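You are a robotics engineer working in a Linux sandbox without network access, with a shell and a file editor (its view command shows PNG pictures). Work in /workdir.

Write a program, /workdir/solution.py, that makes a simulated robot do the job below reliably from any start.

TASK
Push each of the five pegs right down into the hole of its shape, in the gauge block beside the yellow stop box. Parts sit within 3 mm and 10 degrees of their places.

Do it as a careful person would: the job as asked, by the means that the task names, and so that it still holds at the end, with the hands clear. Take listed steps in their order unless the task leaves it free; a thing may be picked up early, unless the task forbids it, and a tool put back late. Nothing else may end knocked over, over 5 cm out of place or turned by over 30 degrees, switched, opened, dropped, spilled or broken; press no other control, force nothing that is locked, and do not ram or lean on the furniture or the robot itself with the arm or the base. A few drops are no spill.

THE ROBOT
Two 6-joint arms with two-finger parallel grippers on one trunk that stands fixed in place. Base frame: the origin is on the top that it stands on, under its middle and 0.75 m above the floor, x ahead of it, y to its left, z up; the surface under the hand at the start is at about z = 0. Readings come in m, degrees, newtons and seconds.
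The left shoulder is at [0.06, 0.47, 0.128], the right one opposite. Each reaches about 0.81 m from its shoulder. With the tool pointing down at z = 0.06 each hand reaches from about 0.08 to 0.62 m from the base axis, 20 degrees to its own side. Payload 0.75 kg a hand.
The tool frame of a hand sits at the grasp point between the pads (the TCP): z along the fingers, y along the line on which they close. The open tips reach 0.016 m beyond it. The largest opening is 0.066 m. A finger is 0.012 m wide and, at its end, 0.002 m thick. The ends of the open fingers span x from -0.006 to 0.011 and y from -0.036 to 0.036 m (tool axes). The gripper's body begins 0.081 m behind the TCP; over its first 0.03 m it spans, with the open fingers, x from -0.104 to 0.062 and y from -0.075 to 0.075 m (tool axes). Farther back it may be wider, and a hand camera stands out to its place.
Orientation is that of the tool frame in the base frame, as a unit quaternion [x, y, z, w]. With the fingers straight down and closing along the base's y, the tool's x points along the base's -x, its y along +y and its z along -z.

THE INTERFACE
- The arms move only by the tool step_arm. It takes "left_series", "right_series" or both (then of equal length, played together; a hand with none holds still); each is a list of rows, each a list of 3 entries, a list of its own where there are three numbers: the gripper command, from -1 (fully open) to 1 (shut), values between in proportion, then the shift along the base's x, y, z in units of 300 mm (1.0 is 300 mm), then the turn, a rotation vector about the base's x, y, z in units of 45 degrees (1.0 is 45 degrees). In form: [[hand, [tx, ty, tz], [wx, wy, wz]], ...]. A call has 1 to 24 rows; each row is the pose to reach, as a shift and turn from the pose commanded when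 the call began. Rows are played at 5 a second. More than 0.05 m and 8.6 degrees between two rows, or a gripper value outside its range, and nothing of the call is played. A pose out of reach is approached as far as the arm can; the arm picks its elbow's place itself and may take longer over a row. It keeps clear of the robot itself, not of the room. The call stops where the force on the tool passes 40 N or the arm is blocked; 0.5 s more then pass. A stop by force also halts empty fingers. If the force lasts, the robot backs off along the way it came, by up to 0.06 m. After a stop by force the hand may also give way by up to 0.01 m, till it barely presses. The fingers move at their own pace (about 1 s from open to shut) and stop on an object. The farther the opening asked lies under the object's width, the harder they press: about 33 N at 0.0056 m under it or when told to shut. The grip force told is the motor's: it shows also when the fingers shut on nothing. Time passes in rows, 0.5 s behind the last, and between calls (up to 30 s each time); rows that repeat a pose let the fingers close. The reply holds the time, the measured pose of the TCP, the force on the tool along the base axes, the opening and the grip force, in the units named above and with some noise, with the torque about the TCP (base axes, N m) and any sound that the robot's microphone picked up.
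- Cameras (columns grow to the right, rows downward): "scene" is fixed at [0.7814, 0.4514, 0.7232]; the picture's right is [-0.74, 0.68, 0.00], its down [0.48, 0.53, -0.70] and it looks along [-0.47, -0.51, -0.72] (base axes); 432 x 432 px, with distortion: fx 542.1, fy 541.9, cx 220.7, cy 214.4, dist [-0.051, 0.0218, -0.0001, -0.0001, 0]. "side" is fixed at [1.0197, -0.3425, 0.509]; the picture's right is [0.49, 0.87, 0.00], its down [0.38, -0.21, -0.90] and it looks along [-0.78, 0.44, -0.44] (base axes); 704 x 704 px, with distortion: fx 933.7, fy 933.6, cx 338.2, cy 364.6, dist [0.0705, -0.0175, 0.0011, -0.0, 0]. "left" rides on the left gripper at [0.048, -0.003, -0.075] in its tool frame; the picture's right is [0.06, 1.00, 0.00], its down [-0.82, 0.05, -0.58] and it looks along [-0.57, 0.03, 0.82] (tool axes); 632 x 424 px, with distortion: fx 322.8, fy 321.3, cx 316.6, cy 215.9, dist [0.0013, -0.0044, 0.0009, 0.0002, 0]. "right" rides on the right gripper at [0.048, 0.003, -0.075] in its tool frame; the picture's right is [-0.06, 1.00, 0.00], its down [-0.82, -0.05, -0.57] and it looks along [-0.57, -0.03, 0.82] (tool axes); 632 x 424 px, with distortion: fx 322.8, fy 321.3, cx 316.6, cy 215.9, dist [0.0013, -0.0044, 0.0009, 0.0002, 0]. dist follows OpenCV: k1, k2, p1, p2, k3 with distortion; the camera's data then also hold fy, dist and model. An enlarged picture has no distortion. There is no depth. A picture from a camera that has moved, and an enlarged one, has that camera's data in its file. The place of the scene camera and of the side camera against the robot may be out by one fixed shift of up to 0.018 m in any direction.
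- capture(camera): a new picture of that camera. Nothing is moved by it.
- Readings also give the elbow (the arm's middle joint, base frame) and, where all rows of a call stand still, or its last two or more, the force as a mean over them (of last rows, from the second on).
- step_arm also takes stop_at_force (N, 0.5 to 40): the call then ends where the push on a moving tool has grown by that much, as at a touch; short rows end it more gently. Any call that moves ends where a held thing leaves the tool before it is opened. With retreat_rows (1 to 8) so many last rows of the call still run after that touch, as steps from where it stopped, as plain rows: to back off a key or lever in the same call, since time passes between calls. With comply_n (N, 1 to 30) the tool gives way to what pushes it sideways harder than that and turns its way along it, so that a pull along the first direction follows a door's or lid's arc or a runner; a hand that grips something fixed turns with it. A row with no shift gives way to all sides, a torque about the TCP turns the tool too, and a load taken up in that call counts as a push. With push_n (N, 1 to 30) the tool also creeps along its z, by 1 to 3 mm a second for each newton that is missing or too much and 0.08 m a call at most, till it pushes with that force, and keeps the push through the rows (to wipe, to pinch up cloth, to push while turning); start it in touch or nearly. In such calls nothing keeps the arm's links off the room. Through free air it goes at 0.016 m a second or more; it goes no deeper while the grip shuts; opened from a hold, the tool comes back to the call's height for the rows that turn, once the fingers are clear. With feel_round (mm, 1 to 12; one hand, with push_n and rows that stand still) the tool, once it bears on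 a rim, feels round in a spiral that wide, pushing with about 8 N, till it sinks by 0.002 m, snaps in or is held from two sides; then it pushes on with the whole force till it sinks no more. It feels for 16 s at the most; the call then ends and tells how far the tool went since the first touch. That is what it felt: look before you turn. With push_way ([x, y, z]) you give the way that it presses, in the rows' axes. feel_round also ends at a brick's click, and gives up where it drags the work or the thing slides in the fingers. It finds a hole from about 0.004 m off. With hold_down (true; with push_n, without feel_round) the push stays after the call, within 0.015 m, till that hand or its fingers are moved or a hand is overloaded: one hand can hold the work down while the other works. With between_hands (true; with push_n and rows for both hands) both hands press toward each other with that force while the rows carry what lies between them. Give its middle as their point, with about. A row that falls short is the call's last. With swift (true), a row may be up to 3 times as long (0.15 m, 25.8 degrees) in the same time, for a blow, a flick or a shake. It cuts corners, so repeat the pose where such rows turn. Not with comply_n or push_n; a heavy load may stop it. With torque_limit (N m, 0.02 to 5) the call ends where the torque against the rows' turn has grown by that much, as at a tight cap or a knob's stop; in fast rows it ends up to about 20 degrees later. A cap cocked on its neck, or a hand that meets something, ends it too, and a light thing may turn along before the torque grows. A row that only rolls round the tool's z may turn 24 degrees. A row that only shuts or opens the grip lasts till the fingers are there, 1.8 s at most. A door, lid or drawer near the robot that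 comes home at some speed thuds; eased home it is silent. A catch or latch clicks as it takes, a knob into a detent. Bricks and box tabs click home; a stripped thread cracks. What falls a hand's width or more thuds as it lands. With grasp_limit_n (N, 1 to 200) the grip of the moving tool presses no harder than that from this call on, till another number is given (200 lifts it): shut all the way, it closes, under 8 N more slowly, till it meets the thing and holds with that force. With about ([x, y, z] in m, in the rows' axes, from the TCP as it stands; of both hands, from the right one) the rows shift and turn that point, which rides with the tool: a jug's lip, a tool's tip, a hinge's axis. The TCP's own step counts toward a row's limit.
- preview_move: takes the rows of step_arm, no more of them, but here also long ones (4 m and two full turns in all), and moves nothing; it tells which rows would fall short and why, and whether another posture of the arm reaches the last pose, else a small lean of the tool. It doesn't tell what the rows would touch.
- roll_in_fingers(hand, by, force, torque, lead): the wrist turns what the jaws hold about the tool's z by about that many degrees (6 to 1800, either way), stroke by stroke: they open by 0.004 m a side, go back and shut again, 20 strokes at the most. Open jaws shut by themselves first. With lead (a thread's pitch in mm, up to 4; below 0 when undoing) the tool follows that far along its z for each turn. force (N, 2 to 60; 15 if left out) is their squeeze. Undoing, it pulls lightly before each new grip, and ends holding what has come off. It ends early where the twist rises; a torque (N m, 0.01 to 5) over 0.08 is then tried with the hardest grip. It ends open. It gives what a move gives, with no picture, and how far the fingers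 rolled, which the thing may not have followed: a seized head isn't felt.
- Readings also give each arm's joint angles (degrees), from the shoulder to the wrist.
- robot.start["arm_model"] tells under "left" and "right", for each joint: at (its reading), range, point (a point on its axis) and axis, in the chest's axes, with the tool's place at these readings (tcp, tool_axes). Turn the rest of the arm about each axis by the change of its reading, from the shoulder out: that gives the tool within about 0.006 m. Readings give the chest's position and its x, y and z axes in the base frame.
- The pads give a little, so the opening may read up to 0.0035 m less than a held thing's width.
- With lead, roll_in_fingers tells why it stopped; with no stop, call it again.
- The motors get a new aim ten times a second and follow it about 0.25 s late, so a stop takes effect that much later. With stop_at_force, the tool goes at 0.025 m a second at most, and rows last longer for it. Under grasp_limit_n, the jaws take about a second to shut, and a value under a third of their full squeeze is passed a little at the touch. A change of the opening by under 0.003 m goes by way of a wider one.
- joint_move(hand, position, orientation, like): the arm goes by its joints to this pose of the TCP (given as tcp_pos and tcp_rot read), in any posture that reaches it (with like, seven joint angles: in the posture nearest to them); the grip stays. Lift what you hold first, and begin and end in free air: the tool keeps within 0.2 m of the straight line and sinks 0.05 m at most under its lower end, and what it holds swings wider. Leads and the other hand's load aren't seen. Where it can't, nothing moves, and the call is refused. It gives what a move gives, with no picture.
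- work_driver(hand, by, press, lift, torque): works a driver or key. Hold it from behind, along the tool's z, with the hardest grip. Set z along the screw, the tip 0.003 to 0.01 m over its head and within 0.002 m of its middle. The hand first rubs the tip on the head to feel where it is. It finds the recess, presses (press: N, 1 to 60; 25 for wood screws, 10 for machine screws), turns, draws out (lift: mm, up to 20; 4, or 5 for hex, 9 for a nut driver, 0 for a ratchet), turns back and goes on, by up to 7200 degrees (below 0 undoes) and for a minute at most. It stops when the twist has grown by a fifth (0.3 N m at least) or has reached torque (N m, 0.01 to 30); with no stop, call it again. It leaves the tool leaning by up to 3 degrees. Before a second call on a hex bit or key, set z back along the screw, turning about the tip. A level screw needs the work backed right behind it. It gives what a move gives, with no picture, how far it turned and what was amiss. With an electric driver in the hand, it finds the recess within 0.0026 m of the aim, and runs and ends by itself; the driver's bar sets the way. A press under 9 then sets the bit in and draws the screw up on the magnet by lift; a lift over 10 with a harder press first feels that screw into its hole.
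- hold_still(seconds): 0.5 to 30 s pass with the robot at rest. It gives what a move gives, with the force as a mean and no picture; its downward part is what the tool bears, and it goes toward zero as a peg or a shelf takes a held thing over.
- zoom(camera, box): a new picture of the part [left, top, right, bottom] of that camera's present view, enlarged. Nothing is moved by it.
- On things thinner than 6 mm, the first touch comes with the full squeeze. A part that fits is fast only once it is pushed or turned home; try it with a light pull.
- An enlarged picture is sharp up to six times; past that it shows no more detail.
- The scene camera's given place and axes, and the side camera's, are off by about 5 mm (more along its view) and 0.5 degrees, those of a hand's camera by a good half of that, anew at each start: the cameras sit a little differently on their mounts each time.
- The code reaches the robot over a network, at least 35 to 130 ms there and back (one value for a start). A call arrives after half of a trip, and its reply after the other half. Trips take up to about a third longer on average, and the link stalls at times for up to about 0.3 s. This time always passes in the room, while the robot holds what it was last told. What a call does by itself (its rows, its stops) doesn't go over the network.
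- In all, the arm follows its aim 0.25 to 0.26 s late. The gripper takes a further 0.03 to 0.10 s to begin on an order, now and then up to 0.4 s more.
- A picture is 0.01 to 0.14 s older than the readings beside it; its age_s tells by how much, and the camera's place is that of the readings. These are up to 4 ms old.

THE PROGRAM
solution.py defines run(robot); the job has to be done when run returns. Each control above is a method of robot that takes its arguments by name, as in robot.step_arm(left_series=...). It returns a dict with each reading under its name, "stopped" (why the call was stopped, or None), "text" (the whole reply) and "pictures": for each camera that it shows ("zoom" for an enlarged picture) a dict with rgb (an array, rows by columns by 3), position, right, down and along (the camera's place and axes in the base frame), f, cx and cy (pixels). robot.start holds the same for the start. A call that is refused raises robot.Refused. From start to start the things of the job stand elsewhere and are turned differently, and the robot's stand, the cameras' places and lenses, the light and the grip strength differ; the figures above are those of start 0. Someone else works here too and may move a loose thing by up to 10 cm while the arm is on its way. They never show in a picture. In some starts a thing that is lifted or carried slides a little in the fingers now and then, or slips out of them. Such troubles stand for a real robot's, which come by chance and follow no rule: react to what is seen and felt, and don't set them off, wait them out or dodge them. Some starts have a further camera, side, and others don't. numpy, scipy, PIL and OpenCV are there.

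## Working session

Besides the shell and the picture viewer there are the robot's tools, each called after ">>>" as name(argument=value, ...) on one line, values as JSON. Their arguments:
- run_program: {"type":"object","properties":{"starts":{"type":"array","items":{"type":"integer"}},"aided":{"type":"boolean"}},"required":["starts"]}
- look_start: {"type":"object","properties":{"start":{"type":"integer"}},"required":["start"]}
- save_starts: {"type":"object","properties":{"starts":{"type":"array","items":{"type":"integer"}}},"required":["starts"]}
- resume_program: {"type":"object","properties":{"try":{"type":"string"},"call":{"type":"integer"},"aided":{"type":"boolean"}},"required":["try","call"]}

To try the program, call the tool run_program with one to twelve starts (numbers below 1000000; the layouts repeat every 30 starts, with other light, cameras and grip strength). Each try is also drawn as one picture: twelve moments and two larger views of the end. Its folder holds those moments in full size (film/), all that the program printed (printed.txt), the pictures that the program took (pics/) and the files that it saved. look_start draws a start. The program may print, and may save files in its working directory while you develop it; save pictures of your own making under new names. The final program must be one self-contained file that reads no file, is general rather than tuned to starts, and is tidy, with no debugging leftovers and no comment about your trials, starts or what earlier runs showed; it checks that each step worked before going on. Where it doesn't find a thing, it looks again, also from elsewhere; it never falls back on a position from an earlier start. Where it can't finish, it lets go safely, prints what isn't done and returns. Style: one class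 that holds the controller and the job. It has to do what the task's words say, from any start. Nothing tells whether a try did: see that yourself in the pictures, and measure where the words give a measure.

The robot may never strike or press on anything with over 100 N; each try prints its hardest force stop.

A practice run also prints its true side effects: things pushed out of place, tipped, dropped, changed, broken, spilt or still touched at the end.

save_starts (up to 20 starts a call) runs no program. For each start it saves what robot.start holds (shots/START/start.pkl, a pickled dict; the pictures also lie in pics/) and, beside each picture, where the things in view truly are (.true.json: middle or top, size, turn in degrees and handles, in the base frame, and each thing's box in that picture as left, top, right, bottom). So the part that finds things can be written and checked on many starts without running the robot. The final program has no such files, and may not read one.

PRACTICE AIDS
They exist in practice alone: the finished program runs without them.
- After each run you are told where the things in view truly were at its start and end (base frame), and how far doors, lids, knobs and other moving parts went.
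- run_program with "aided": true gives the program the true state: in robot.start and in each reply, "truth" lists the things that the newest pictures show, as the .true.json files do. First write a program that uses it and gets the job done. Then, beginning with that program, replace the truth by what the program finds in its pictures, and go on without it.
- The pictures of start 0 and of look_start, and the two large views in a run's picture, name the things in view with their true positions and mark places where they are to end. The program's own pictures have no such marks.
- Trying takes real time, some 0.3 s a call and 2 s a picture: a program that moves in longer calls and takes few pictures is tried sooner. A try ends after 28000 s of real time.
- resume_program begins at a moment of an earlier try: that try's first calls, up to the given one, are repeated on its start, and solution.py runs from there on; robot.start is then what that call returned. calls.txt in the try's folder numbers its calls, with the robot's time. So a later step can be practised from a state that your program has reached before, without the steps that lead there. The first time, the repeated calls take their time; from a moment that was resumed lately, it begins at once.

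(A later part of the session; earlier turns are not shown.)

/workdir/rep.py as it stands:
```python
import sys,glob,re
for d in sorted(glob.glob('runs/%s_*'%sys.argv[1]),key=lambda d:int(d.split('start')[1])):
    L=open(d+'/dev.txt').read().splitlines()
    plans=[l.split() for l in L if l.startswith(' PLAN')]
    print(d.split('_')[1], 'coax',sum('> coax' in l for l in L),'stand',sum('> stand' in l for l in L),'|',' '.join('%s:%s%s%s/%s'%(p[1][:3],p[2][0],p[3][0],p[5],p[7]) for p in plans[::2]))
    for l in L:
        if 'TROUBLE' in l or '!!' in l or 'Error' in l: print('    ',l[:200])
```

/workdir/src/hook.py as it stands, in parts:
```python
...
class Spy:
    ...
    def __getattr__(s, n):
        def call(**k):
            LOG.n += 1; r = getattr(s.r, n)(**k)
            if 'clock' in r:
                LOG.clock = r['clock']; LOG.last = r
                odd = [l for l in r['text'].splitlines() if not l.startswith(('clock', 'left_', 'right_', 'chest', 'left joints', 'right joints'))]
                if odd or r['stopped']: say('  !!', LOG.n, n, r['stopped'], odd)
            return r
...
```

>>> run_program(starts=[58,30,36,37,46,50])

```text
start 58: the program ran to its end; ended at 585 s after 301 calls; force stops 0; side effects: none; picture: runs/009_start58/film.png
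truly, at the start (base frame, m): gauge block middle [0.565, 0.131, 0.044], turned -91.0 degrees; triangular peg middle [0.342, -0.128, 0.006], turned 67.0 degrees; square peg middle [0.293, 0.107, 0.028], turned 117.0 degrees; hexagonal peg middle [0.252, -0.195, 0.028], turned -180.0 degrees; half-round peg middle [0.221, -0.06, 0.028], turned 28.0 degrees; flat peg middle [0.289, -0.054, 0.032], turned -93.0 degrees; peg rack middle [0.289, -0.054, 0.007], turned -93.0 degrees; yellow box stop release knob middle [0.443, 0.339, 0.124], turned to -0.0 degrees (shut 0.0, open 40.0); yellow box stop button middle [0.443, 0.339, 0.112], slid to -0.0 (shut 0.0, open 0.005); green practice cube middle [0.243, 0.297, 0.018], turned -88.0 degrees; hex key middle [0.245, 0.19, 0.003], turned -86.0 degrees; black practice cube middle [0.281, 0.335, 0.018], turned -89.0 degrees; yellow stop box middle [0.443, 0.346, 0.073], turned -89.0 degrees; blue practice cube middle [0.243, 0.335, 0.018], turned -90.0 degrees; cube tray middle [0.262, 0.335, 0.008], turned -90.0 degrees; yellow practice cube middle [0.281, 0.373, 0.018], turned -91.0 degrees
truly, at the end (base frame, m): gauge block middle [0.565, 0.131, 0.044], turned -91.0 degrees; triangular peg middle [0.342, -0.128, 0.006], turned 67.0 degrees; square peg middle [0.566, 0.175, 0.066], turned 124.0 degrees; hexagonal peg middle [0.565, 0.131, 0.066], turned -131.0 degrees; half-round peg middle [0.564, 0.087, 0.066], turned -21.0 degrees; flat peg middle [0.563, 0.043, 0.066], turned -145.0 degrees; thumb screw middle [0.275, 0.484, 0.015], turned -90.0 degrees; thumb screw middle [0.275, 0.52, 0.015], turned -90.0 degrees; thumb screw middle [0.275, 0.448, 0.015], turned -90.0 degrees; yellow box stop release knob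 middle [0.443, 0.339, 0.124], turned to -0.0 degrees (shut 0.0, open 40.0); yellow practice cube middle [0.281, 0.373, 0.018], turned -91.0 degrees; red practice cube middle [0.243, 0.373, 0.018], turned -92.0 degrees; yellow box stop button middle [0.443, 0.339, 0.112], slid to -0.0 (shut 0.0, open 0.005); black practice cube middle [0.281, 0.335, 0.018], turned -89.0 degrees; blue practice cube middle [0.243, 0.335, 0.018], turned -90.0 degrees; yellow stop box middle [0.443, 0.346, 0.073], turned -89.0 degrees
truly, parts that move: yellow box stop release knob turns from 0 (shut) to 40 (open) degrees: -0 at the start, -0 to -0 on the way, -0 at the end; yellow box stop button slides from 0 (shut) to 5 (open) mm: -0 at the start, -0 to -0 on the way, -0 at the end; laptop lid turns from 0 (shut) to 113 (open) degrees: 113.1 at the start, 113.1 to 113.1 on the way, 113.1 at the end; laptop enter key slides from 0 (shut) to 1 (open) mm: -0 at the start, -0 to -0 on the way, -0 at the end; turntable power switch turns from 0 (shut) to 60 (open) degrees: 0 at the start, 0 to 0 on the way, 0 at the end; turntable disc turns from 0 (shut) to 360 (open) degrees: 0 at the start, 0 to 0 on the way, 0 at the end
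Trouble: no arm can bring the triangular peg to its hole
Trouble: no arm can bring the triangular peg to its hole
Trouble: no arm can bring the triangular peg to its hole
Trouble: no arm can bring the triangular peg to its hole
Trouble: no arm can bring the triangular peg to its hole
Trouble: no arm can bring the triangular peg to its hole
Trouble: no arm can bring the triangular peg to its hole
Trouble: no arm can bring the triangular peg to its hole
Trouble: no arm can bring the triangular peg to its hole
Not pushed right down: the triangular peg(s).
depths [0.0, 18.0, 18.2, 18.6, 17.4] calls 301 clock 401.2

start 30: the program ran to its end; ended at 558 s after 336 calls; force stops 0; side effects: none; picture: runs/009_start30/film.png
truly, at the start (base frame, m): gauge block middle [0.559, 0.137, 0.044], turned -15.0 degrees; triangular peg middle [0.228, -0.15, 0.028], turned -4.0 degrees; square peg middle [0.213, -0.036, 0.028], turned 140.0 degrees; hexagonal peg middle [0.252, -0.203, 0.028], turned -87.0 degrees; half-round peg middle [0.273, -0.012, 0.032], turned -77.0 degrees; flat peg middle [0.284, -0.061, 0.032], turned -77.0 degrees; yellow box stop release knob middle [0.463, 0.346, 0.124], turned to -0.0 degrees (shut 0.0, open 40.0); yellow stop box middle [0.463, 0.353, 0.073], turned -88.0 degrees; peg rack middle [0.284, -0.061, 0.007], turned -77.0 degrees; black practice cube middle [0.281, 0.335, 0.018], turned -89.0 degrees; green practice cube middle [0.243, 0.297, 0.018], turned -88.0 degrees; blue practice cube middle [0.243, 0.335, 0.018], turned -90.0 degrees; yellow practice cube middle [0.281, 0.373, 0.018], turned -91.0 degrees; hex key middle [0.245, 0.19, 0.003], turned -86.0 degrees; cube tray middle [0.262, 0.335,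 0.008], turned -90.0 degrees; red practice cube middle [0.243, 0.373, 0.018], turned -92.0 degrees
truly, at the end (base frame, m): gauge block middle [0.559, 0.137, 0.044], turned -15.0 degrees; triangular peg middle [0.471, 0.158, 0.066], turned 25.0 degrees; square peg middle [0.517, 0.148, 0.066], turned 110.0 degrees; hexagonal peg middle [0.559, 0.137, 0.066], turned -55.0 degrees; half-round peg middle [0.602, 0.126, 0.066], turned 56.0 degrees; flat peg middle [0.645, 0.115, 0.066], turned -70.0 degrees; thumb screw middle [0.275, 0.484, 0.015], turned -90.0 degrees; thumb screw middle [0.275, 0.52, 0.015], turned -90.0 degrees; thumb screw middle [0.275, 0.448, 0.015], turned -90.0 degrees; yellow practice cube middle [0.281, 0.373, 0.018], turned -91.0 degrees; red practice cube middle [0.243, 0.373, 0.018], turned -92.0 degrees; yellow box stop release knob middle [0.463, 0.346, 0.124], turned to -0.0 degrees (shut 0.0, open 40.0); black practice cube middle [0.281, 0.335, 0.018], turned -89.0 degrees; blue practice cube middle [0.243, 0.335, 0.018], turned -90.0 degrees; cube tray middle [0.262, 0.335, 0.008], turned -90.0 degrees; yellow stop box middle [0.463, 0.353, 0.073], turned -88.0 degrees
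truly, parts that move: yellow box stop release knob turns from 0 (shut) to 40 (open) degrees: -0 at the start, -0 to -0 on the way, -0 at the end; turntable power switch turns from 0 (shut) to 60 (open) degrees: 0 at the start, 0 to 0 on the way, 0 at the end; laptop lid turns from 0 (shut) to 113 (open) degrees: 113.1 at the start, 113.1 to 113.1 on the way, 113.1 at the end; yellow box stop button slides from 0 (shut) to 5 (open) mm: -0 at the start, -0 to -0 on the way, -0 at the end; laptop enter key slides from 0 (shut) to 1 (open) mm: -0 at the start, -0 to -0 on the way, -0 at the end
All five pegs are right down.
depths [17.1, 18.2, 18.2, 18.2, 17.4] calls 336 clock 550.8

start 36: the program ran to its end; ended at 649 s after 369 calls; force stops 0; side effects: none; picture: runs/009_start36/film.png
truly, at the start (base frame, m): gauge block middle [0.598, 0.087, 0.044], turned 107.0 degrees; triangular peg middle [0.241, -0.113, 0.028], turned 176.0 degrees; square peg middle [0.239, 0.066, 0.028], turned 170.0 degrees; hexagonal peg middle [0.31, -0.193, 0.032], turned -87.0 degrees; half-round peg middle [0.224, -0.059, 0.028], turned 93.0 degrees; flat peg middle [0.304, -0.093, 0.032], turned -87.0 degrees; peg rack middle [0.304, -0.093, 0.007], turned -87.0 degrees; yellow box stop release knob middle [0.457, 0.323, 0.124], turned to -0.0 degrees (shut 0.0, open 40.0); hex key middle [0.245, 0.19, 0.003], turned -86.0 degrees; green practice cube middle [0.243, 0.297, 0.018], turned -88.0 degrees; yellow stop box middle [0.457, 0.33, 0.073], turned -86.0 degrees; black practice cube middle [0.281, 0.335, 0.018], turned -89.0 degrees; blue practice cube middle [0.243, 0.335, 0.018], turned -90.0 degrees; cube tray middle [0.262, 0.335, 0.008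], turned -90.0 degrees; yellow practice cube middle [0.281, 0.373, 0.018], turned -91.0 degrees; red practice cube middle [0.243, 0.373, 0.018], turned -92.0 degrees
truly, at the end (base frame, m): gauge block middle [0.597, 0.087, 0.044], turned 106.0 degrees; triangular peg middle [0.625, 0.0, 0.066], turned 146.0 degrees; square peg middle [0.609, 0.045, 0.066], turned 141.0 degrees; hexagonal peg middle [0.597, 0.087, 0.066], turned -55.0 degrees; half-round peg middle [0.584, 0.129, 0.066], turned 178.0 degrees; flat peg middle [0.572, 0.171, 0.066], turned -129.0 degrees; thumb screw middle [0.275, 0.52, 0.015], turned -90.0 degrees; thumb screw middle [0.275, 0.484, 0.015], turned -90.0 degrees; thumb screw middle [0.275, 0.448, 0.015], turned -90.0 degrees; yellow practice cube middle [0.281, 0.373, 0.018], turned -91.0 degrees; red practice cube middle [0.243, 0.373, 0.018], turned -92.0 degrees; yellow box stop release knob middle [0.457, 0.323, 0.124], turned to -0.0 degrees (shut 0.0, open 40.0); black practice cube middle [0.281, 0.335, 0.018], turned -89.0 degrees; blue practice cube middle [0.243, 0.335, 0.018], turned -90.0 degrees; cube tray middle [0.262, 0.335, 0.008], turned -90.0 degrees; green practice cube middle [0.243, 0.297, 0.018], turned -88.0 degrees
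truly, parts that move: yellow box stop release knob turns from 0 (shut) to 40 (open) degrees: -0 at the start, -0 to -0 on the way, -0 at the end; turntable power switch turns from 0 (shut) to 60 (open) degrees: 0 at the start, 0 to 0 on the way, 0 at the end; laptop lid turns from 0 (shut) to 113 (open) degrees: 113.1 at the start, 113.1 to 113.1 on the way, 113.1 at the end; yellow box stop button slides from 0 (shut) to 5 (open) mm: -0 at the start, -0 to -0 on the way, -0 at the end; turntable disc turns from 0 (shut) to 360 (open) degrees: 0 at the start, 0 to 0 on the way, 0 at the end; turntable mode switch turns from 0 (shut) to 60 (open) degrees: 0 at the start, 0 to 0 on the way, 0 at the end; mouse wheel turns from 0 (shut) to 360 (open) degrees: -0 at the start, -0 to -0 on the way, -0 at the end; turntable speed switch turns from 0 (shut) to 60 (open) degrees: 0 at the start, 0 to 0 on the way, 0 at the end
Trouble: the triangular peg is not seen in the hand
Trouble: the triangular peg is not seen in the hand
Trouble: the triangular peg is not seen in the hand
Trouble: the triangular peg is not seen in the hand
Trouble: no arm can bring the triangular peg to its hole
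All five pegs are right down.
depths [16.9, 17.1, 18.0, 17.6, 17.7] calls 369 clock 641.6

start 37: the program ran to its end; ended at 777 s after 452 calls; force stops 1, the hardest at 40 N; side effects: none; picture: runs/009_start37/film.png
truly, at the start (base frame, m): gauge block middle [0.602, 0.074, 0.044], turned 166.0 degrees; triangular peg middle [0.332, -0.08, 0.028], turned 4.0 degrees; square peg middle [0.28, 0.05, 0.032], turned -90.0 degrees; hexagonal peg middle [0.221, -0.156, 0.028], turned 72.0 degrees; half-round peg middle [0.218, 0.022, 0.028], turned 95.0 degrees; flat peg middle [0.28, -0.05, 0.032], turned -90.0 degrees; peg rack middle [0.28, -0.05, 0.007], turned -90.0 degrees; yellow box stop release knob middle [0.446, 0.327, 0.124], turned to -0.0 degrees (shut 0.0, open 40.0); yellow stop box middle [0.446, 0.334, 0.073], turned -88.0 degrees; hex key middle [0.245, 0.19, 0.003], turned -86.0 degrees; green practice cube middle [0.243, 0.297, 0.018], turned -88.0 degrees; black practice cube middle [0.281, 0.335, 0.018], turned -89.0 degrees; blue practice cube middle [0.243, 0.335, 0.018], turned -90.0 degrees; cube tray middle [0.262, 0.335, 0.008], turned -90.0 degrees; yellow practice cube middle [0.281, 0.373, 0.018], turned -91.0 degrees; red practice cube middle [0.243, 0.373, 0.018], turned -92.0 degrees
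truly, at the end (base frame, m): gauge block middle [0.602, 0.074, 0.044], turned 166.0 degrees; triangular peg middle [0.688, 0.049, 0.066], turned 86.0 degrees; square peg middle [0.645, 0.063, 0.066], turned -69.0 degrees; hexagonal peg middle [0.603, 0.074, 0.066], turned 126.0 degrees; half-round peg middle [0.56, 0.085, 0.066], turned -125.0 degrees; flat peg middle [0.517, 0.095, 0.066], turned -68.0 degrees; thumb screw middle [0.275, 0.484, 0.015], turned -90.0 degrees; thumb screw middle [0.275, 0.52, 0.015], turned -90.0 degrees; thumb screw middle [0.275, 0.448, 0.015], turned -90.0 degrees; yellow practice cube middle [0.281, 0.373, 0.018], turned -91.0 degrees; red practice cube middle [0.243, 0.373, 0.018], turned -92.0 degrees; yellow box stop release knob middle [0.446, 0.327, 0.124], turned to -0.0 degrees (shut 0.0, open 40.0); black practice cube middle [0.281, 0.335, 0.018], turned -89.0 degrees; blue practice cube middle [0.243, 0.335, 0.018], turned -90.0 degrees; cube tray middle [0.262, 0.335, 0.008], turned -90.0 degrees; yellow stop box middle [0.446, 0.334, 0.073], turned -88.0 degrees
truly, parts that move: yellow box stop release knob turns from 0 (shut) to 40 (open) degrees: -0 at the start, -0 to -0 on the way, -0 at the end; laptop lid turns from 0 (shut) to 113 (open) degrees: 113.1 at the start, 113.1 to 113.1 on the way, 113.1 at the end; yellow box stop button slides from 0 (shut) to 5 (open) mm: -0 at the start, -0 to -0 on the way, -0 at the end; turntable disc turns from 0 (shut) to 360 (open) degrees: 0 at the start, 0 to 0 on the way, 0 at the end; turntable power switch turns from 0 (shut) to 60 (open) degrees: 0 at the start, 0 to 0 on the way, 0 at the end; turntable mode switch turns from 0 (shut) to 60 (open) degrees: 0 at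 the start, 0 to 0 on the way, 0 at the end; turntable speed switch turns from 0 (shut) to 60 (open) degrees: 0 at the start, 0 to 0 on the way, 0 at the end; laptop enter key slides from 0 (shut) to 1 (open) mm: -0 at the start, -0 to -0 on the way, -0 at the end
Trouble: the left hand does not get to its place
Trouble: the left arm was stopped: stopped in row 10 (left hand): the force on the tool passed its limit at 40 N (the readings are from after the stop); the commanded pose is now the measured one
All five pegs are right down.
depths [18.1, 18.1, 18.4, 17.5, 18.1] calls 452 clock 769.4

start 46: the program ran to its end; ended at 669 s after 386 calls; force stops 0; side effects: none; picture: runs/009_start46/film.png
truly, at the start (base frame, m): gauge block middle [0.596, 0.091, 0.044], turned 164.0 degrees; triangular peg middle [0.219, -0.098, 0.028], turned 67.0 degrees; square peg middle [0.224, 0.031, 0.028], turned 93.0 degrees; hexagonal peg middle [0.229, -0.195, 0.028], turned -18.0 degrees; half-round peg middle [0.244, -0.012, 0.028], turned -34.0 degrees; flat peg middle [0.28, -0.05, 0.032], turned -90.0 degrees; yellow box stop release knob middle [0.423, 0.304, 0.124], turned to -0.0 degrees (shut 0.0, open 40.0); yellow box stop button middle [0.423, 0.304, 0.112], slid to -0.0 (shut 0.0, open 0.005); hex key middle [0.245, 0.19, 0.003], turned -86.0 degrees; yellow stop box middle [0.423, 0.311, 0.073], turned -86.0 degrees; peg rack middle [0.28, -0.05, 0.007], turned -90.0 degrees; green practice cube middle [0.243, 0.297, 0.018], turned -88.0 degrees; black practice cube middle [0.281, 0.335, 0.018], turned -89.0 degrees; blue practice cube middle [0.243, 0.335, 0.018], turned -90.0 degrees; cube tray middle [0.262, 0.335, 0.008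], turned -90.0 degrees; yellow practice cube middle [0.281, 0.373, 0.018], turned -91.0 degrees
truly, at the end (base frame, m): gauge block middle [0.596, 0.091, 0.044], turned 164.0 degrees; triangular peg middle [0.68, 0.062, 0.066], turned 84.0 degrees; square peg middle [0.639, 0.078, 0.066], turned 108.0 degrees; hexagonal peg middle [0.596, 0.091, 0.066], turned 3.0 degrees; half-round peg middle [0.554, 0.103, 0.066], turned -127.0 degrees; flat peg middle [0.512, 0.116, 0.066], turned -71.0 degrees; thumb screw middle [0.275, 0.484, 0.015], turned -90.0 degrees; thumb screw middle [0.275, 0.52, 0.015], turned -90.0 degrees; thumb screw middle [0.275, 0.448, 0.015], turned -90.0 degrees; yellow practice cube middle [0.281, 0.373, 0.018], turned -91.0 degrees; red practice cube middle [0.243, 0.373, 0.018], turned -92.0 degrees; yellow box stop release knob middle [0.423, 0.304, 0.124], turned to -0.0 degrees (shut 0.0, open 40.0); yellow box stop button middle [0.423, 0.304, 0.112], slid to -0.0 (shut 0.0, open 0.005); black practice cube middle [0.281, 0.335, 0.018], turned -89.0 degrees; blue practice cube middle [0.243, 0.335, 0.018], turned -90.0 degrees; cube tray middle [0.262, 0.335, 0.008], turned -90.0 degrees
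truly, parts that move: yellow box stop release knob turns from 0 (shut) to 40 (open) degrees: -0 at the start, -0 to -0 on the way, -0 at the end; yellow box stop button slides from 0 (shut) to 5 (open) mm: -0 at the start, -0 to -0 on the way, -0 at the end; turntable power switch turns from 0 (shut) to 60 (open) degrees: 0 at the start, 0 to 0 on the way, 0 at the end; turntable mode switch turns from 0 (shut) to 60 (open) degrees: 0 at the start, 0 to 0 on the way, 0 at the end; laptop enter key slides from 0 (shut) to 1 (open) mm: -0 at the start, -0 to -0 on the way, -0 at the end; mouse wheel turns from 0 (shut) to 360 (open) degrees: -0 at the start, -0 to -0 on the way, -0 at the end; laptop lid turns from 0 (shut) to 113 (open) degrees: 113.1 at the start, 113.1 to 113.1 on the way, 113.1 at the end
Trouble: the left hand does not get to its place
All five pegs are right down.
depths [17.4, 17.9, 17.0, 17.5, 18.2] calls 386 clock 661.1

start 50: the program ran to its end; ended at 1912 s after 1100 calls; force stops 0; side effects: none; picture: runs/009_start50/film.png
truly, at the start (base frame, m): gauge block middle [0.608, 0.097, 0.044], turned -35.0 degrees; triangular peg middle [0.207, -0.059, 0.028], turned -22.0 degrees; square peg middle [0.271, 0.044, 0.032], turned -91.0 degrees; hexagonal peg middle [0.325, -0.13, 0.028], turned 105.0 degrees; half-round peg middle [0.332, -0.012, 0.028], turned -148.0 degrees; flat peg middle [0.27, -0.056, 0.032], turned -91.0 degrees; yellow box stop release knob middle [0.454, 0.325, 0.124], turned to -0.0 degrees (shut 0.0, open 40.0); peg rack middle [0.27, -0.056, 0.007], turned -91.0 degrees; yellow box stop button middle [0.454, 0.325, 0.112], slid to -0.0 (shut 0.0, open 0.005); hex key middle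 [0.245, 0.19, 0.003], turned -86.0 degrees; green practice cube middle [0.243, 0.297, 0.018], turned -88.0 degrees; yellow stop box middle [0.454, 0.332, 0.073], turned -91.0 degrees; black practice cube middle [0.281, 0.335, 0.018], turned -89.0 degrees; blue practice cube middle [0.243, 0.335, 0.018], turned -90.0 degrees; cube tray middle [0.262, 0.335, 0.008], turned -90.0 degrees; yellow practice cube middle [0.281, 0.373, 0.018], turned -91.0 degrees
truly, at the end (base frame, m): gauge block middle [0.608, 0.097, 0.044], turned -35.0 degrees; triangular peg middle [0.207, -0.059, 0.028], turned -22.0 degrees; square peg middle [0.271, 0.044, 0.032], turned -91.0 degrees; hexagonal peg middle [0.325, -0.13, 0.028], turned 105.0 degrees; half-round peg middle [0.408, 0.075, 0.06], turned -142.0 degrees; flat peg middle [0.679, 0.046, 0.066], turned -90.0 degrees; thumb screw middle [0.275, 0.484, 0.015], turned -90.0 degrees; thumb screw middle [0.275, 0.52, 0.015], turned -90.0 degrees; thumb screw middle [0.275, 0.448, 0.015], turned -90.0 degrees; yellow practice cube middle [0.281, 0.373, 0.018], turned -91.0 degrees; red practice cube middle [0.243, 0.373, 0.018], turned -92.0 degrees; yellow box stop release knob middle [0.454, 0.325, 0.124], turned to -0.0 degrees (shut 0.0, open 40.0); yellow box stop button middle [0.454, 0.325, 0.112], slid to -0.0 (shut 0.0, open 0.005); black practice cube middle [0.281, 0.335, 0.018], turned -89.0 degrees; blue practice cube middle [0.243, 0.335, 0.018], turned -90.0 degrees; cube tray middle [0.262, 0.335, 0.008], turned -90.0 degrees
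truly, parts that move: yellow box stop release knob turns from 0 (shut) to 40 (open) degrees: -0 at the start, -0 to -0 on the way, -0 at the end; yellow box stop button slides from 0 (shut) to 5 (open) mm: -0 at the start, -0 to -0 on the way, -0 at the end; laptop lid turns from 0 (shut) to 113 (open) degrees: 113.1 at the start, 113.1 to 113.1 on the way, 113.1 at the end; laptop enter key slides from 0 (shut) to 1 (open) mm: -0 at the start, -0 to -0 on the way, -0 at the end
Not pushed right down: the triangular, square, hexagonal, half-round peg(s).
depths [0.0, 0.0, 0.0, 0.0, 17.8] calls 1100 clock 1911.8
```

```bash
cd /workdir && python3 rep.py 009 | cut -c1-260 | uniq -c | head -50; grep -n "PLAN\|> fetch\|> stand\|FOUND.*half" runs/009_start50/dev.txt | sed -n 1,24p | cut -c1-150
```

```text
      1 start30 coax 5 stand 1 | fla:ld6.4/40 fla:ld7.1/65 hal:ld0.6/25 hex:ld2.0/40 squ:ld0.1/15 tri:ld0.3/25
      1 start36 coax 7 stand 1 | tri:rd5.4/60 tri:rs9.6/61 squ:ld0.5/40 hex:ld0.0/44 hal:ld1.8/30 fla:ld1.0/42 tri:rd0.4/55
      1       TROUBLE 61 the triangular peg is not seen in the hand
      1       TROUBLE 64 the triangular peg is not seen in the hand
      1       TROUBLE 67 the triangular peg is not seen in the hand
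      1       TROUBLE 70 the triangular peg is not seen in the hand
      1       TROUBLE 73 no arm can bring the triangular peg to its hole
      1 start37 coax 10 stand 2 | tri:ld15.1/65 tri:ls19.3/66 tri:rs19.1/30 tri:ld5.7/72 squ:ld1.8/54 hex:ld0.7/35 hal:ld0.7/25 fla:ld0.1/15
      1       TROUBLE 50 the left hand does not get to its place
      1        !! 250 step_arm stopped in row 10 (left hand): the force on the tool passed its limit at 40 N (the readings are from after the stop); the commanded pose is now the measured one ['stops so far: 1, th
      1       TROUBLE 250 the left arm was stopped: stopped in row 10 (left hand): the force on the tool passed its limit at 40 N (the readings are from after the stop); the commanded pose is now the measured one
      1        !! 251 step_arm None ['stops so far: 1, the hardest at 40 N']
      1        !! 252 step_arm None ['stops so far: 1, the hardest at 40 N']
      1        !! 254 step_arm None ['stops so far: 1, the hardest at 40 N']
      1        !! 255 joint_move None ['stops so far: 1, the hardest at 40 N']
      1        !! 256 step_arm None ['stops so far: 1, the hardest at 40 N']
      1        !! 257 step_arm None ['stops so far: 1, the hardest at 40 N']
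      1        !! 260 step_arm None ['stops so far: 1, the hardest at 40 N']
      1        !! 261 step_arm None ['stops so far: 1, the hardest at 40 N']
      1        !! 262 step_arm None ['stops so far: 1, the hardest at 40 N']
      1        !! 265 step_arm None ['stops so far: 1, the hardest at 40 N']
      1        !! 266 step_arm None ['stops so far: 1, the hardest at 40 N']
      1        !! 269 step_arm None ['stops so far: 1, the hardest at 40 N']
      1        !! 270 step_arm None ['stops so far: 1, the hardest at 40 N']
      1        !! 271 step_arm None ['stops so far: 1, the hardest at 40 N']
      1        !! 272 step_arm None ['stops so far: 1, the hardest at 40 N']
      1        !! 273 step_arm None ['stops so far: 1, the hardest at 40 N']
      1        !! 274 step_arm None ['stops so far: 1, the hardest at 40 N']
      1        !! 277 step_arm None ['stops so far: 1, the hardest at 40 N']
      1        !! 280 step_arm None ['stops so far: 1, the hardest at 40 N']
      1        !! 283 step_arm None ['stops so far: 1, the hardest at 40 N']
      1        !! 284 step_arm None ['stops so far: 1, the hardest at 40 N']
      1        !! 285 step_arm None ['stops so far: 1, the hardest at 40 N']
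      1        !! 286 step_arm None ['stops so far: 1, the hardest at 40 N']
      1        !! 287 step_arm None ['stops so far: 1, the hardest at 40 N']
      1        !! 288 step_arm None ['stops so far: 1, the hardest at 40 N']
      1        !! 289 step_arm None ['stops so far: 1, the hardest at 40 N']
      1        !! 297 step_arm None ['stops so far: 1, the hardest at 40 N']
      1        !! 298 step_arm None ['stops so far: 1, the hardest at 40 N']
      1        !! 300 step_arm None ['stops so far: 1, the hardest at 40 N']
      1        !! 302 step_arm None ['stops so far: 1, the hardest at 40 N']
      1        !! 303 step_arm None ['stops so far: 1, the hardest at 40 N']
      1        !! 304 step_arm None ['stops so far: 1, the hardest at 40 N']
      1        !! 306 step_arm None ['stops so far: 1, the hardest at 40 N']
      1        !! 307 step_arm None ['stops so far: 1, the hardest at 40 N']
      1        !! 308 step_arm None ['stops so far: 1, the hardest at 40 N']
      1        !! 309 step_arm None ['stops so far: 1, the hardest at 40 N']
      1        !! 310 step_arm None ['stops so far: 1, the hardest at 40 N']
      1        !! 311 step_arm None ['stops so far: 1, the hardest at 40 N']
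      1        !! 312 step_arm None ['stops so far: 1, the hardest at 40 N']
28: FOUND 21 half-round (array([334., -20.,  -1.]), 0)
32: > fetch 23 37.5 flat
33: PLAN flat left staged cost 15.9 tilt 15 w 12 [410.  70.  32.] 5.4s
50: PLAN flat left staged cost 15.1 tilt 15 w 11 [410.  70.  32.] 4.9s
51: > stand 40 70.0 left
71: FOUND 55 half-round (array([334., -20.,  -1.]), 0)
74: > fetch 56 95.6 flat
75: PLAN flat left direct cost 12.8 tilt 60 w 28 [682.  36.  44.] 0.1s
89: PLAN flat left direct cost 9.4 tilt 59 w 27 [682.  36.  44.] 0.0s
163: FOUND 111 half-round (array([334., -20.,  -1.]), 0)
167: > fetch 112 182.2 half-round
168: PLAN half-round left staged cost 7.2 tilt 15 w 20 [410.  70.  32.] 5.5s
185: PLAN half-round left staged cost 5.1 tilt 16 w 19 [410.  70.  32.] 4.6s
186: > stand 129 215.6 left
207: FOUND 145 half-round (array([413.,  68.,  31.]), 0)
211: > fetch 146 241.6 half-round
212: PLAN half-round left staged cost 6.0 tilt 15 w 20 [410. 130.  32.] 5.7s
229: PLAN half-round left staged cost 5.1 tilt 15 w 19 [410. 130.  32.] 4.6s
230: > stand 162 274.0 left
250: FOUND 177 half-round (array([412., 128.,  31.]), 0)
254: > fetch 178 296.9 half-round
255: PLAN half-round left staged cost 6.0 tilt 15 w 20 [410.  70.  32.] 5.0s
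268: PLAN half-round left staged cost 5.1 tilt 14 w 19 [410.  70.  32.] 4.8s
269: > stand 190 323.3 left
```

```bash
cd /workdir && sed -i "s/'chest', 'left joints'/'chest', 'stops so far', 'left joints'/" src/hook.py && sed -i "s/if 'TROUBLE' in l or '!!' in l or 'Error' in l:/if 'TROUBLE' in l or ('!!' in l and 'None' not in l) or 'Error' in l:/" rep.py && python3 rep.py 009 | cut -c1-200 | tail -16 | uniq -c -f2; sed -n 186,212p runs/009_start50/dev.txt | cut -c1-150; echo; awk '/TROUBLE 250/{exit} {a[NR]=$0} END{for(i=NR-14;i<NR;i++)print a[i]}' runs/009_start37/dev.txt | cut -c1-150
```

```text
      1       TROUBLE 50 the left hand does not get to its place
      1        !! 250 step_arm stopped in row 10 (left hand): the force on the tool passed its limit at 40 N (the readings are from after the stop); the commanded pose is now the measured one ['stops so far: 
      1       TROUBLE 250 the left arm was stopped: stopped in row 10 (left hand): the force on the tool passed its limit at 40 N (the readings are from after the stop); the commanded pose is now the measured
      1 start46 coax 3 stand 2 | tri:ls11.5/15 tri:ld8.6/65 tri:ls15.7/63 tri:ld3.8/66 squ:ld1.0/60 hex:ld0.0/45 hal:ld0.2/20 fla:ld0.1/14
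      1       TROUBLE 92 the left hand does not get to its place
      1 start50 coax 1 stand 34 | fla:ls15.9/15 fla:ld12.8/60 hal:ls7.2/15 hal:ls6.0/15 hal:ls6.0/15 hal:ls6.0/15 hal:ls6.0/15 hal:ls6.0/15 hal:ls6.0/15 hal:ls6.0/15 hal:ls6.0/15 hal:ls6.0/15 hal:ls6.0/15 hal
      1 start58 coax 2 stand 0 | fla:ld2.0/35 hal:ld3.5/25 hex:ld1.1/40 squ:ld0.0/15
      9       TROUBLE 235 no arm can bring the triangular peg to its hole
 > stand 129 215.6 left
   mv 130 l miss [-1.1  2.  -3.3  0.5  0.3  0.1] q [-48.  35.  68.  -2.  62.   1.] w19.1 
    loc 131 half- e0.89 c1.00 n84 [ 0.1 -0.   0.6 -0.9 -1.   0.6] 0.3s
   mv 132 l miss [ 1.3 -1.   0.6 -0.2 -0.3  0.1] q [-47.  38.  69.  -3.  59.   2.] w19.1 
   mv 133 l miss [ 0.5  1.   1.  -0.  -0.2  0.1] q [-47.  37.  69.  -2.  60.   2.] w19.1 
   mv 134 l miss [ 2.  -1.5  8.  -0.6 -0.6  0.1] q [-47.  38.  70.  -3.  57.   2.] w19.1 {'free': False}
 > let_go 134 229.4 left
   mv 135 l miss [ 0.3 -0.2  0.2 -0.1 -0.  -0. ] q [-47.  38.  70.  -3.  57.   2.] w19.1 {'push': 1}
   mv 137 l miss [-0.5  0.2  1.3 -0.2 -0.1 -0.1] q [-47.  33.  68.  -3.  64.   2.] w29.2 {'free': False}
 > survey 138 236.9
   mv 139 l miss [-3.8 -0.8  8.1  0.2 -1.6 -0. ] q [  7. -16.  99.  -0.  95.   7.] w65.9 
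    loc 140 block e0.86 c0.55 n450 [ 2.6  0.3 -4.5 -1.2  0.  -0.3] 0.9s
    loc 141 rack e0.96 c0.63 n188 [-0. -0.  0. -0.  0.  0.] 1.0s
    loc 142 trian e0.91 c0.45 n128 [-0.  0.  0.  0. -0. -0.] 0.6s
 FOUND 142 triangular (array([213., -67.,  -1.]), 0)
    loc 143 squar e0.76 c1.00 n88 [0. 0. 0. 0. 0. 0.] 0.5s
    loc 143 squar e0.60 c0.46 n83 [-13.8   0.3  10.3 -67.4  69.6 -69.7] 0.7s
 FOUND 143 square (array([274.,  36.,   0.]), 0)
    loc 144 hexag e0.88 c0.78 n139 [ 0.  0.  0. -0. -0. -0.] 0.6s
 FOUND 144 hexagonal (array([ 326., -139.,   -0.]), 0)
    loc 145 half- e0.88 c0.99 n130 [ 0.2  0.2 -1.3  0.7  0.6 -0.9] 0.7s
 FOUND 145 half-round (array([413.,  68.,  31.]), 0)
    loc 146 block e0.85 c0.53 n250 [ 0.  -0.1  0.3 -0.3  0.6  0. ] 0.6s
    loc 146 flat e0.80 c1.00 n119 [-1.4  0.1  1.2 -0.  -0.1  0. ] 0.5s
 SEAT 146 flat scene True 16.6
 > fetch 146 241.6 half-round
 PLAN half-round left staged cost 6.0 tilt 15 w 20 [410. 130.  32.] 5.7s

  TIP [ 0.4 -0.4 -5.9  1.3  0.7  0.1] held [-8.4 -0.9 -9.4  1.1  3.5 -1.1]
 > coax 244 429.1 left
   mv 245 l miss [ 0.2 -1.6 18.1 -1.2 -0.8  0.2] q [-25.  64.  40. -60.  40.  79.] w19.2 {'free': False}
   mv 246 l miss [ 0.5 -2.  13.2 -0.8 -0.5  0.1] q [-25.  64.  39. -59.  41.  78.] w19.2 {'push': 12}
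    loc 247 squar e0.71 c0.65 n37 [-0.2  1.  -0.7  0.1 -0.1 -0.1] 0.3s
    loc 247 block e0.78 c0.40 n151 [-0.1 -0.1 -0.5  0.1  0.1 -0.1] 0.5s
    loc 248 block e0.87 c0.34 n169 [-0.2  0.1 -0.2 -0.1 -0.2 -0.2] 0.7s
    loc 248 squar e0.87 c0.68 n64 [ -1.    1.6 -10.2   3.7   0.9   0.2] 0.4s
    joint 247 blo e0.78 n143 | 248 blo e0.86 n147 | 247 squ e0.71 n36 | 248 squ e0.47 n85
    joint 247 blo e0.25 n140 | 248 blo e0.85 n132 | 247 squ e0.55 n27 | 248 squ e0.78 n74
  TIP [ 0.2 -0.4 -7.2  1.9  0.6 -0.1] held [ -6.3  -0.9 -10.8   1.4   6.5  -1. ]
 > coax 248 439.5 left
   mv 249 l miss [ 0.7 -1.7 22.7 -1.6 -1.1  0.2] q [-25.  63.  43. -68.  38.  87.] w19.2 {'free': False}
  !! 250 step_arm stopped in row 10 (left hand): the force on the tool passed its limit at 40 N (the readings are from after the stop); the commanded 
```

```bash
cd /workdir && awk '/PLAN square/{p=1} /> let_go/{if(p&&n++>=0&&q)exit} /TROUBLE 250/{q=1} p' runs/009_start37/dev.txt | grep -v "    loc\|stops so\|joint" | cut -c1-130 | sed -n 10,75p; python3 show.py 009_start37 3 520 236 237 247 248 -247 -248
```

```text
   mv 188 l miss [ 0.3 -0.9  3.7 -0.7 -0.4 -0.2] q [ -49.   26.  113. -102.   31.  130.] w35.7 
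   mv 189 l miss [-0.4 -1.4  0.3 -0.1 -0.  -0.1] q [ -49.   26.  113. -101.   31.  129.] w35.7 
   mv 190 l miss [-0.2 -0.4  1.4 -0.   0.  -0.2] q [ -49.   26.  113. -100.   31.  128.] w35.7 
   mv 192 l miss [ 1.1 -0.7  0.  -0.  -0.   0.2] q [-49.  18. 110. -83.  31. 107.] w18.9 
 > deliver 193 345.8 left
 PLAN square left direct cost 1.8 tilt 54 w 19 [643.  78.  44.] 0.0s
 > insert 194 345.8 left
   mv 195 l miss [-1.4  0.7 -7.   0.2  0.6 -0.2] q [-25.  65.  23. -44.  55.  58.] w18.9 
   mv 197 r miss [-0.8  1.1  0.3  0.4 -0.  -0.3] q [42. 53. 39.  2. 58. -4.] w65.6 
  TIP [-0.5 -0.6 37.4  0.9 -0.2 -1.6] held [-0.1 -0.2 -0.9  0.5  0.7  0.4]
   mv 200 l miss [ -1.    0.9 -13.7   0.9   0.8  -0.3] q [-25.  65.  30. -47.  49.  63.] w18.9 
   mv 201 l miss [ 1.   0.3 -5.4  0.3  0.5  0.2] q [-25.  65.  29. -47.  49.  62.] w18.9 
   mv 202 l miss [-0.6  0.5 -4.3  0.3  0.3 -0. ] q [-25.  64.  30. -47.  49.  63.] w18.9 
   mv 203 l miss [-1.7 -0.5 -1.2  0.   0.3 -0.4] q [-25.  64.  30. -48.  49.  63.] w18.9 
  TIP [-2.2 -1.1 13.  -0.5  0.9  0.2] held [-0.1 -0.1 -0.8  0.4  0.5  0.6]
   mv 206 l miss [ 0.8  0.4 -5.5  0.2  0.7  0.3] q [-25.  65.  31. -48.  48.  64.] w18.9 
   mv 207 l miss [ 0.5  0.3 -3.9  0.2  0.1 -0. ] q [-25.  65.  31. -48.  48.  65.] w18.9 
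   mv 208 l miss [-0.3  0.5 -1.2  0.1  0.4  0.1] q [-25.  65.  31. -48.  48.  65.] w18.9 
   mv 209 l miss [ 1.7 -0.8  7.5 -0.4 -0.9 -0.1] q [-25.  65.  30. -48.  48.  65.] w18.9 
   mv 210 l miss [ 0.9  0.2 -2.   0.3 -0.3  0.3] q [-25.  65.  31. -48.  48.  65.] w18.9 
  TIP [ 0.9  0.3  2.5  0.5 -0.1  0.3] held [-0.2 -0.3 -1.4  0.7  0.8  0.6]
   mv 213 l miss [-0.4 -0.8 -2.6  0.4  0.3  0.1] q [-25.  65.  32. -48.  48.  65.] w18.9 
   mv 214 l miss [-1.1 -1.3 -0.5 -0.  -0.2 -0.4] q [-25.  65.  32. -49.  48.  66.] w18.9 
   mv 215 l miss [ 1.2  0.2  3.6 -0.2 -0.5  0. ] q [-25.  64.  31. -49.  48.  66.] w18.9 
   mv 216 l miss [ 0.1  0.7 -1.7 -0.   0.3  0.1] q [-25.  65.  32. -49.  48.  66.] w18.9 
   mv 217 l miss [-0.6  0.6  0.8  0.2  0.1 -0.3] q [-25.  64.  31. -48.  48.  65.] w18.9 
   mv 218 l miss [ 0.3 -0.6 -1.6  0.1  0.1 -0.1] q [-25.  65.  32. -50.  47.  67.] w18.9 {'free': False}
  TIP [-0.3 -0.5  0.8 -0.3  0.2 -0.3] held [-7.9 -0.3 -6.5  1.   0.6  0.5]
 > coax 220 383.5 left
   mv 221 l miss [-0.3 -0.1 -0.3  0.1  0.4 -0.2] q [-25.  66.  33. -50.  46.  67.] w18.9 {'free': False}
  TIP [-0.2  0.1 -0.9  0.1  0.2 -0.2] held [-13.3  -0.1  -9.4   0.5  -0.    0.3]
 > coax 223 390.2 left
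   mv 224 l miss [ 0.7 -0.4  5.7 -0.4 -0.4  0.1] q [-25.  65.  34. -51.  45.  69.] w18.9 {'free': False}
  TIP [ 0.1 -0.8 -2.6 -2.   0.6  0.3] held [-11.9  -0.5  -9.1   0.9  -1.   -1. ]
   mv 227 l miss [-0.6  0.  -3.3 -0.1  0.1  0.2] q [-26.  65.  33. -47.  46.  66.] w18.9 
   mv 228 l miss [-0.4 -0.4 -1.1  0.1  0.5  0.2] q [-26.  65.  32. -47.  46.  65.] w18.9 
  TIP [-0.1 -0.2 -0.6  3.  -0.5  0.3] held [-9.1  0.1 -7.9 -0.2  1.6  0.7]
   mv 231 l miss [ 0.5  0.1 -0.8 -0.   0.3 -0.2] q [-25.  65.  33. -52.  47.  68.] w18.9 
   mv 232 l miss [ 0.1  0.2  0.2 -0.1  0.1 -0.1] q [-25.  65.  33. -52.  47.  69.] w18.9 
   mv 233 l miss [-0.1 -0.1  0.9 -0.   0.3  0.1] q [-25.  66.  34. -53.  46.  70.] w18.9 {'free': False}
  TIP [-0.2  0.  -3.5 -0.8  0.7 -0.2] held [-11.   -0.   -8.5   0.2   0.8   0.2]
 > coax 235 409.3 left
   mv 236 l miss [-0.1  0.   3.4 -0.3 -0.6 -0. ] q [-25.  65.  35. -52.  44.  71.] w18.9 {'free': False}
  TIP [-0.2  0.  -3.6  0.1 -0.  -0. ] held [-10.9  -0.2  -8.5   0.5   1.2  -0.1]
 > coax 238 415.9 left
   mv 239 l miss [ 0.2 -0.4  3.3 -0.2 -0.2  0.1] q [-25.  65.  36. -53.  44.  71.] w18.9 {'free': False}
  TIP [-0.1 -0.7 -4.1 -1.4  0.7  0.2] held [-10.5  -0.7  -8.3   1.2   0.6  -1.1]
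 > push_home 241 423.2 left right
   mv 242 l miss [ 1.3 -0.8 14.6 -1.4 -0.4  0.4] q [-25.  65.  37. -54.  42.  73.] w19.2 {'push': 6}
  TIP [ 0.4 -0.4 -5.9  1.3  0.7  0.1] held [-8.4 -0.9 -9.4  1.1  3.5 -1.1]
 > coax 244 429.1 left
   mv 245 l miss [ 0.2 -1.6 18.1 -1.2 -0.8  0.2] q [-25.  64.  40. -60.  40.  79.] w19.2 {'free': False}
   mv 246 l miss [ 0.5 -2.  13.2 -0.8 -0.5  0.1] q [-25.  64.  39. -59.  41.  78.] w19.2 {'push': 12}
  TIP [ 0.2 -0.4 -7.2  1.9  0.6 -0.1] held [ -6.3  -0.9 -10.8   1.4   6.5  -1. ]
 > coax 248 439.5 left
   mv 249 l miss [ 0.7 -1.7 22.7 -1.6 -1.1  0.2] q [-25.  63.  43. -68.  38.  87.] w19.2 {'free': False}
 TROUBLE 250 the left arm was stopped: stopped in row 10 (left hand): the force on the tool passed its limit at 40 N (the readings
 > retreat 250 449.6 left
   mv 252 l miss [-1.1 -0.3 -5.8  0.2  0.4 -0.1] q [-25.  61.  37. -58.  43.  74.] w19.1 {'free': False}
 > retreat 252 452.6 right
 > deliver 252 452.6 left
 PLAN square left direct cost 6.2 tilt 61 w 19 [643.  78.  44.] 0.0s
 > insert 253 452.6 left
   mv 254 l miss [-0.5 -0.7 -1.7  0.3 -0.  -0.3] q [-25.  54.  37. -58.  43.  74.] w19.1 {'free': False}
   mv 256 l miss [ 0.4  0.7 -0.4  0.2  0.1  0.1] q [-24.  61.  34. -57.  46.  71.] w19.1 
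   mv 257 r miss [  0.5  -1.  -11.7  -0.8   0.6  -0.3] q [42. 54. 39.  1. 58. -4.] w65.6 Traceback (most recent call last):
  File "/workdir/show.py", line 20, in <module>
    mont([shown(run,abs(int(n)),plain=int(n)<0) for n in sys.argv[4:]],int(sys.argv[2]),int(sys.argv[3]))
          ~~~~~^^^^^^^^^^^^^^^^^^^^^^^^^^^^^^^^
  File "/workdir/show.py", line 15, in shown
    if not F or plain: return cv2.resize(cv2.imread(P[n]),None,fx=k,fy=k,interpolation=cv2.INTER_CUBIC)
                                                    ~^^^
KeyError: 236
```

```bash
cd /workdir && python3 show.py 009_start37 2 700 219 220 247 248
```

```text
(no output)
```

View /workdir/v/m.png

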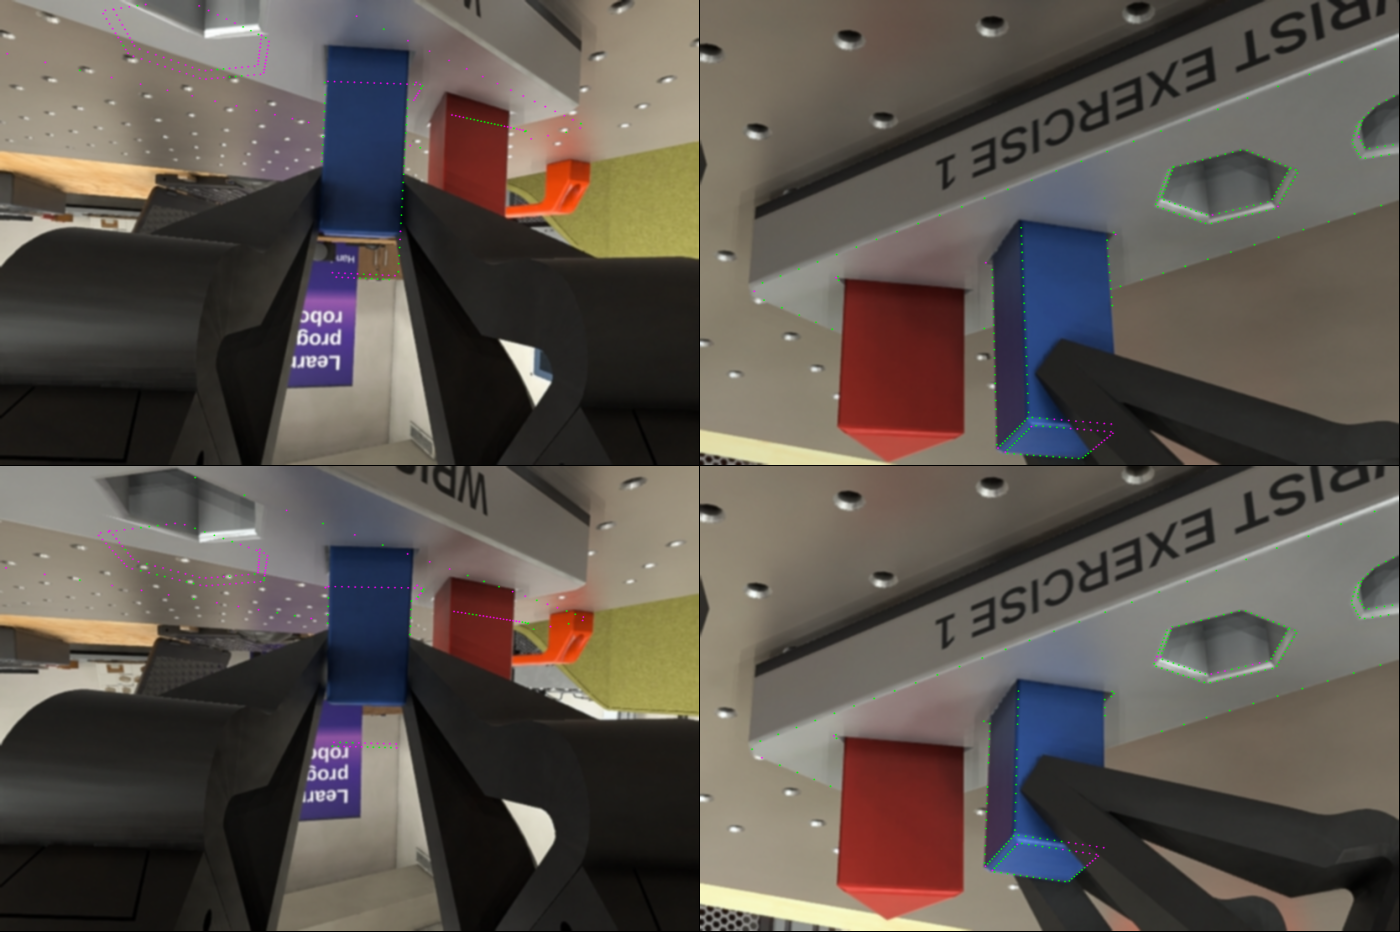

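```bash
cd /workdir && f() { awk -v p="$2" -v k=$3 '$0~p{exit} {a[NR]=$0} END{for(i=NR-k;i<NR;i++)print a[i]}' runs/$1/dev.txt | grep -v joint | cut -c1-130; echo; }; f 009_start37 "TROUBLE 50" 14; f 009_start46 "TROUBLE 92" 8;  f 009_start36 "TROUBLE 61" 22
```

```text
  TIP [-4.2  4.5 36.4 -0.6  2.2 -0.7] held [ 0.3  0.  -0.6 -0.   1.3 -0.3]
   mv 43 l miss [ 0.3 -0.1 -0.6 -0.4  0.4  0.3] q [-43.  83.  -0.  48.  50. -55.] w23.4 
    loc 44 trian e0.90 c1.00 n79 [-0.6  0.1  0.1  0.2  0.6  0.6] 0.3s
    loc 44 block e0.35 c0.15 n92 [-11.3 -26.8  18.2   0.9  -2.   -6. ] 0.3s
    loc 45 block e0.81 c0.30 n203 [-0.1 -0.2 -0.   0.1  0.   0.3] 0.5s
    loc 45 trian e0.94 c0.97 n31 [ 8.1  4.9 19.5 -1.8 -2.3  0.6] 0.3s
  TIP [ 6.5  4.2 33.2 -2.2 -1.5  2. ] held [ 0.5  0.1 -1.2 -0.9  1.9 -0.6]
   mv 46 l miss [ 0.1  2.  19.  -0.1 -1.9  0.1] q [-43.  76.  16.  55.  43. -62.] w23.4 
   mv 47 l miss [ 0.6 -0.1 12.2  0.3 -1.6 -0.4] q [-43.  77.  15.  55.  43. -61.] w23.4 
   mv 48 l miss [ 1.5 -0.3 12.3 -0.  -1.2 -0.7] q [-43.  77.  14.  54.  43. -60.] w23.4 
   mv 49 l miss [ 2.  -0.4 12.3 -0.4 -1.2 -0.3] q [-43.  78.  12.  53.  44. -60.] w23.4 
   mv 50 l miss [ 2.  -0.5 12.2 -0.8 -1.   0.2] q [-43.  79.  11.  53.  45. -60.] w23.4 

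    loc 87 trian e0.94 c0.69 n72 [ 0.2  1.3 -0.3 -0.5 -0.8 -0.1] 0.4s
  TIP [-2.5  2.8 41.  -0.3 -2.6 -2.4] held [ 1.2  0.2  0.9  2.4 -2.2  1.3]
   mv 88 l miss [-1.6 -0.1 -1.  -0.   0.2 -0. ] q [-43.  77.   9.  49.  51. -53.] w23.3 
   mv 89 l miss [-0.2  1.1 -5.   0.5  0.5 -0.1] q [-43.  78.   7.  49.  51. -52.] w23.3 
   mv 90 l miss [ -0.7   0.3 -12.5   0.8   1.3  -0.2] q [-43.  80.   5.  47.  52. -51.] w23.3 
   mv 91 l miss [0.1 1.  5.1 0.1 0.1 0.1] q [-43.  80.   3.  47.  53. -50.] w23.3 
   mv 92 l miss [ 0.8  0.2 26.5 -1.4 -1.5  0. ] q [-43.  79.   2.  47.  53. -50.] w23.3 

    loc 54 trian e0.64 c0.73 n73 [-1.1 -1.4  8.2  0.2 -0.   1.2] 0.3s
    loc 54 trian e0.64 c0.73 n73 [-1.1 -1.4  8.2  0.2 -0.   1.2] 0.4s
    loc 54 block e0.79 c0.31 n301 [-0.5 -1.8  0.4 -0.2 -0.1  0.1] 0.8s
    loc 55 block e0.82 c0.47 n208 [-0.1  0.1  0.6 -0.3  0.2 -0. ] 0.6s
    loc 55 trian e0.91 c0.98 n77 [ 0.6  2.5 -8.1  0.2 -0.   0.1] 0.3s
  TIP [-0.4  0.3  0.2  0.4  0.1  1. ] held [-7.1  0.5 -5.5 -1.7 -1.1 -0.5]
 > coax 55 96.5 right
   mv 56 r miss [-0.7  0.2 -0.9 -0.1  0.1  0.1] q [ 34.  63.  42.  49.  23. -54.] w23.6 {'free': False}
    loc 57 trian e0.61 c0.67 n68 [ 0.2  0.3  7.2  0.  -0.1  0.4] 0.2s
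    loc 57 trian e0.62 c0.70 n66 [ 1.3  1.8  7.1  3.1 -1.3 -0.9] 0.4s
    loc 57 block e0.79 c0.27 n292 [-0.1  0.   0.   0.  -0.2 -0.2] 0.7s
    loc 58 block e0.79 c0.47 n189 [-0.  -0.1 -0.1 -0.   0.  -0.1] 0.5s
    loc 58 trian e0.93 c1.00 n75 [ -1.8   0.2 -14.4  -1.8   0.9   1.8] 0.3s
  TIP [-0.   0.6 -0.8  1.7 -0.2  0.2] held [-13.6   0.6  -8.3  -1.9  -2.9   0. ]
 > coax 58 104.2 right
   mv 59 r miss [-0.4  0.3  5.1  0.1 -0.4  0.2] q [ 35.  63.  41.  44.  24. -50.] w23.5 {'free': False}
    loc 60 trian e0.46 c0.53 n44 [ 0.3  0.6 -1.4  0.2 -0.1  0.4] 0.2s
    loc 60 trian e0.46 c0.53 n44 [ 1.6  2.3 -1.1  4.3 -2.7 -0.4] 0.4s
```

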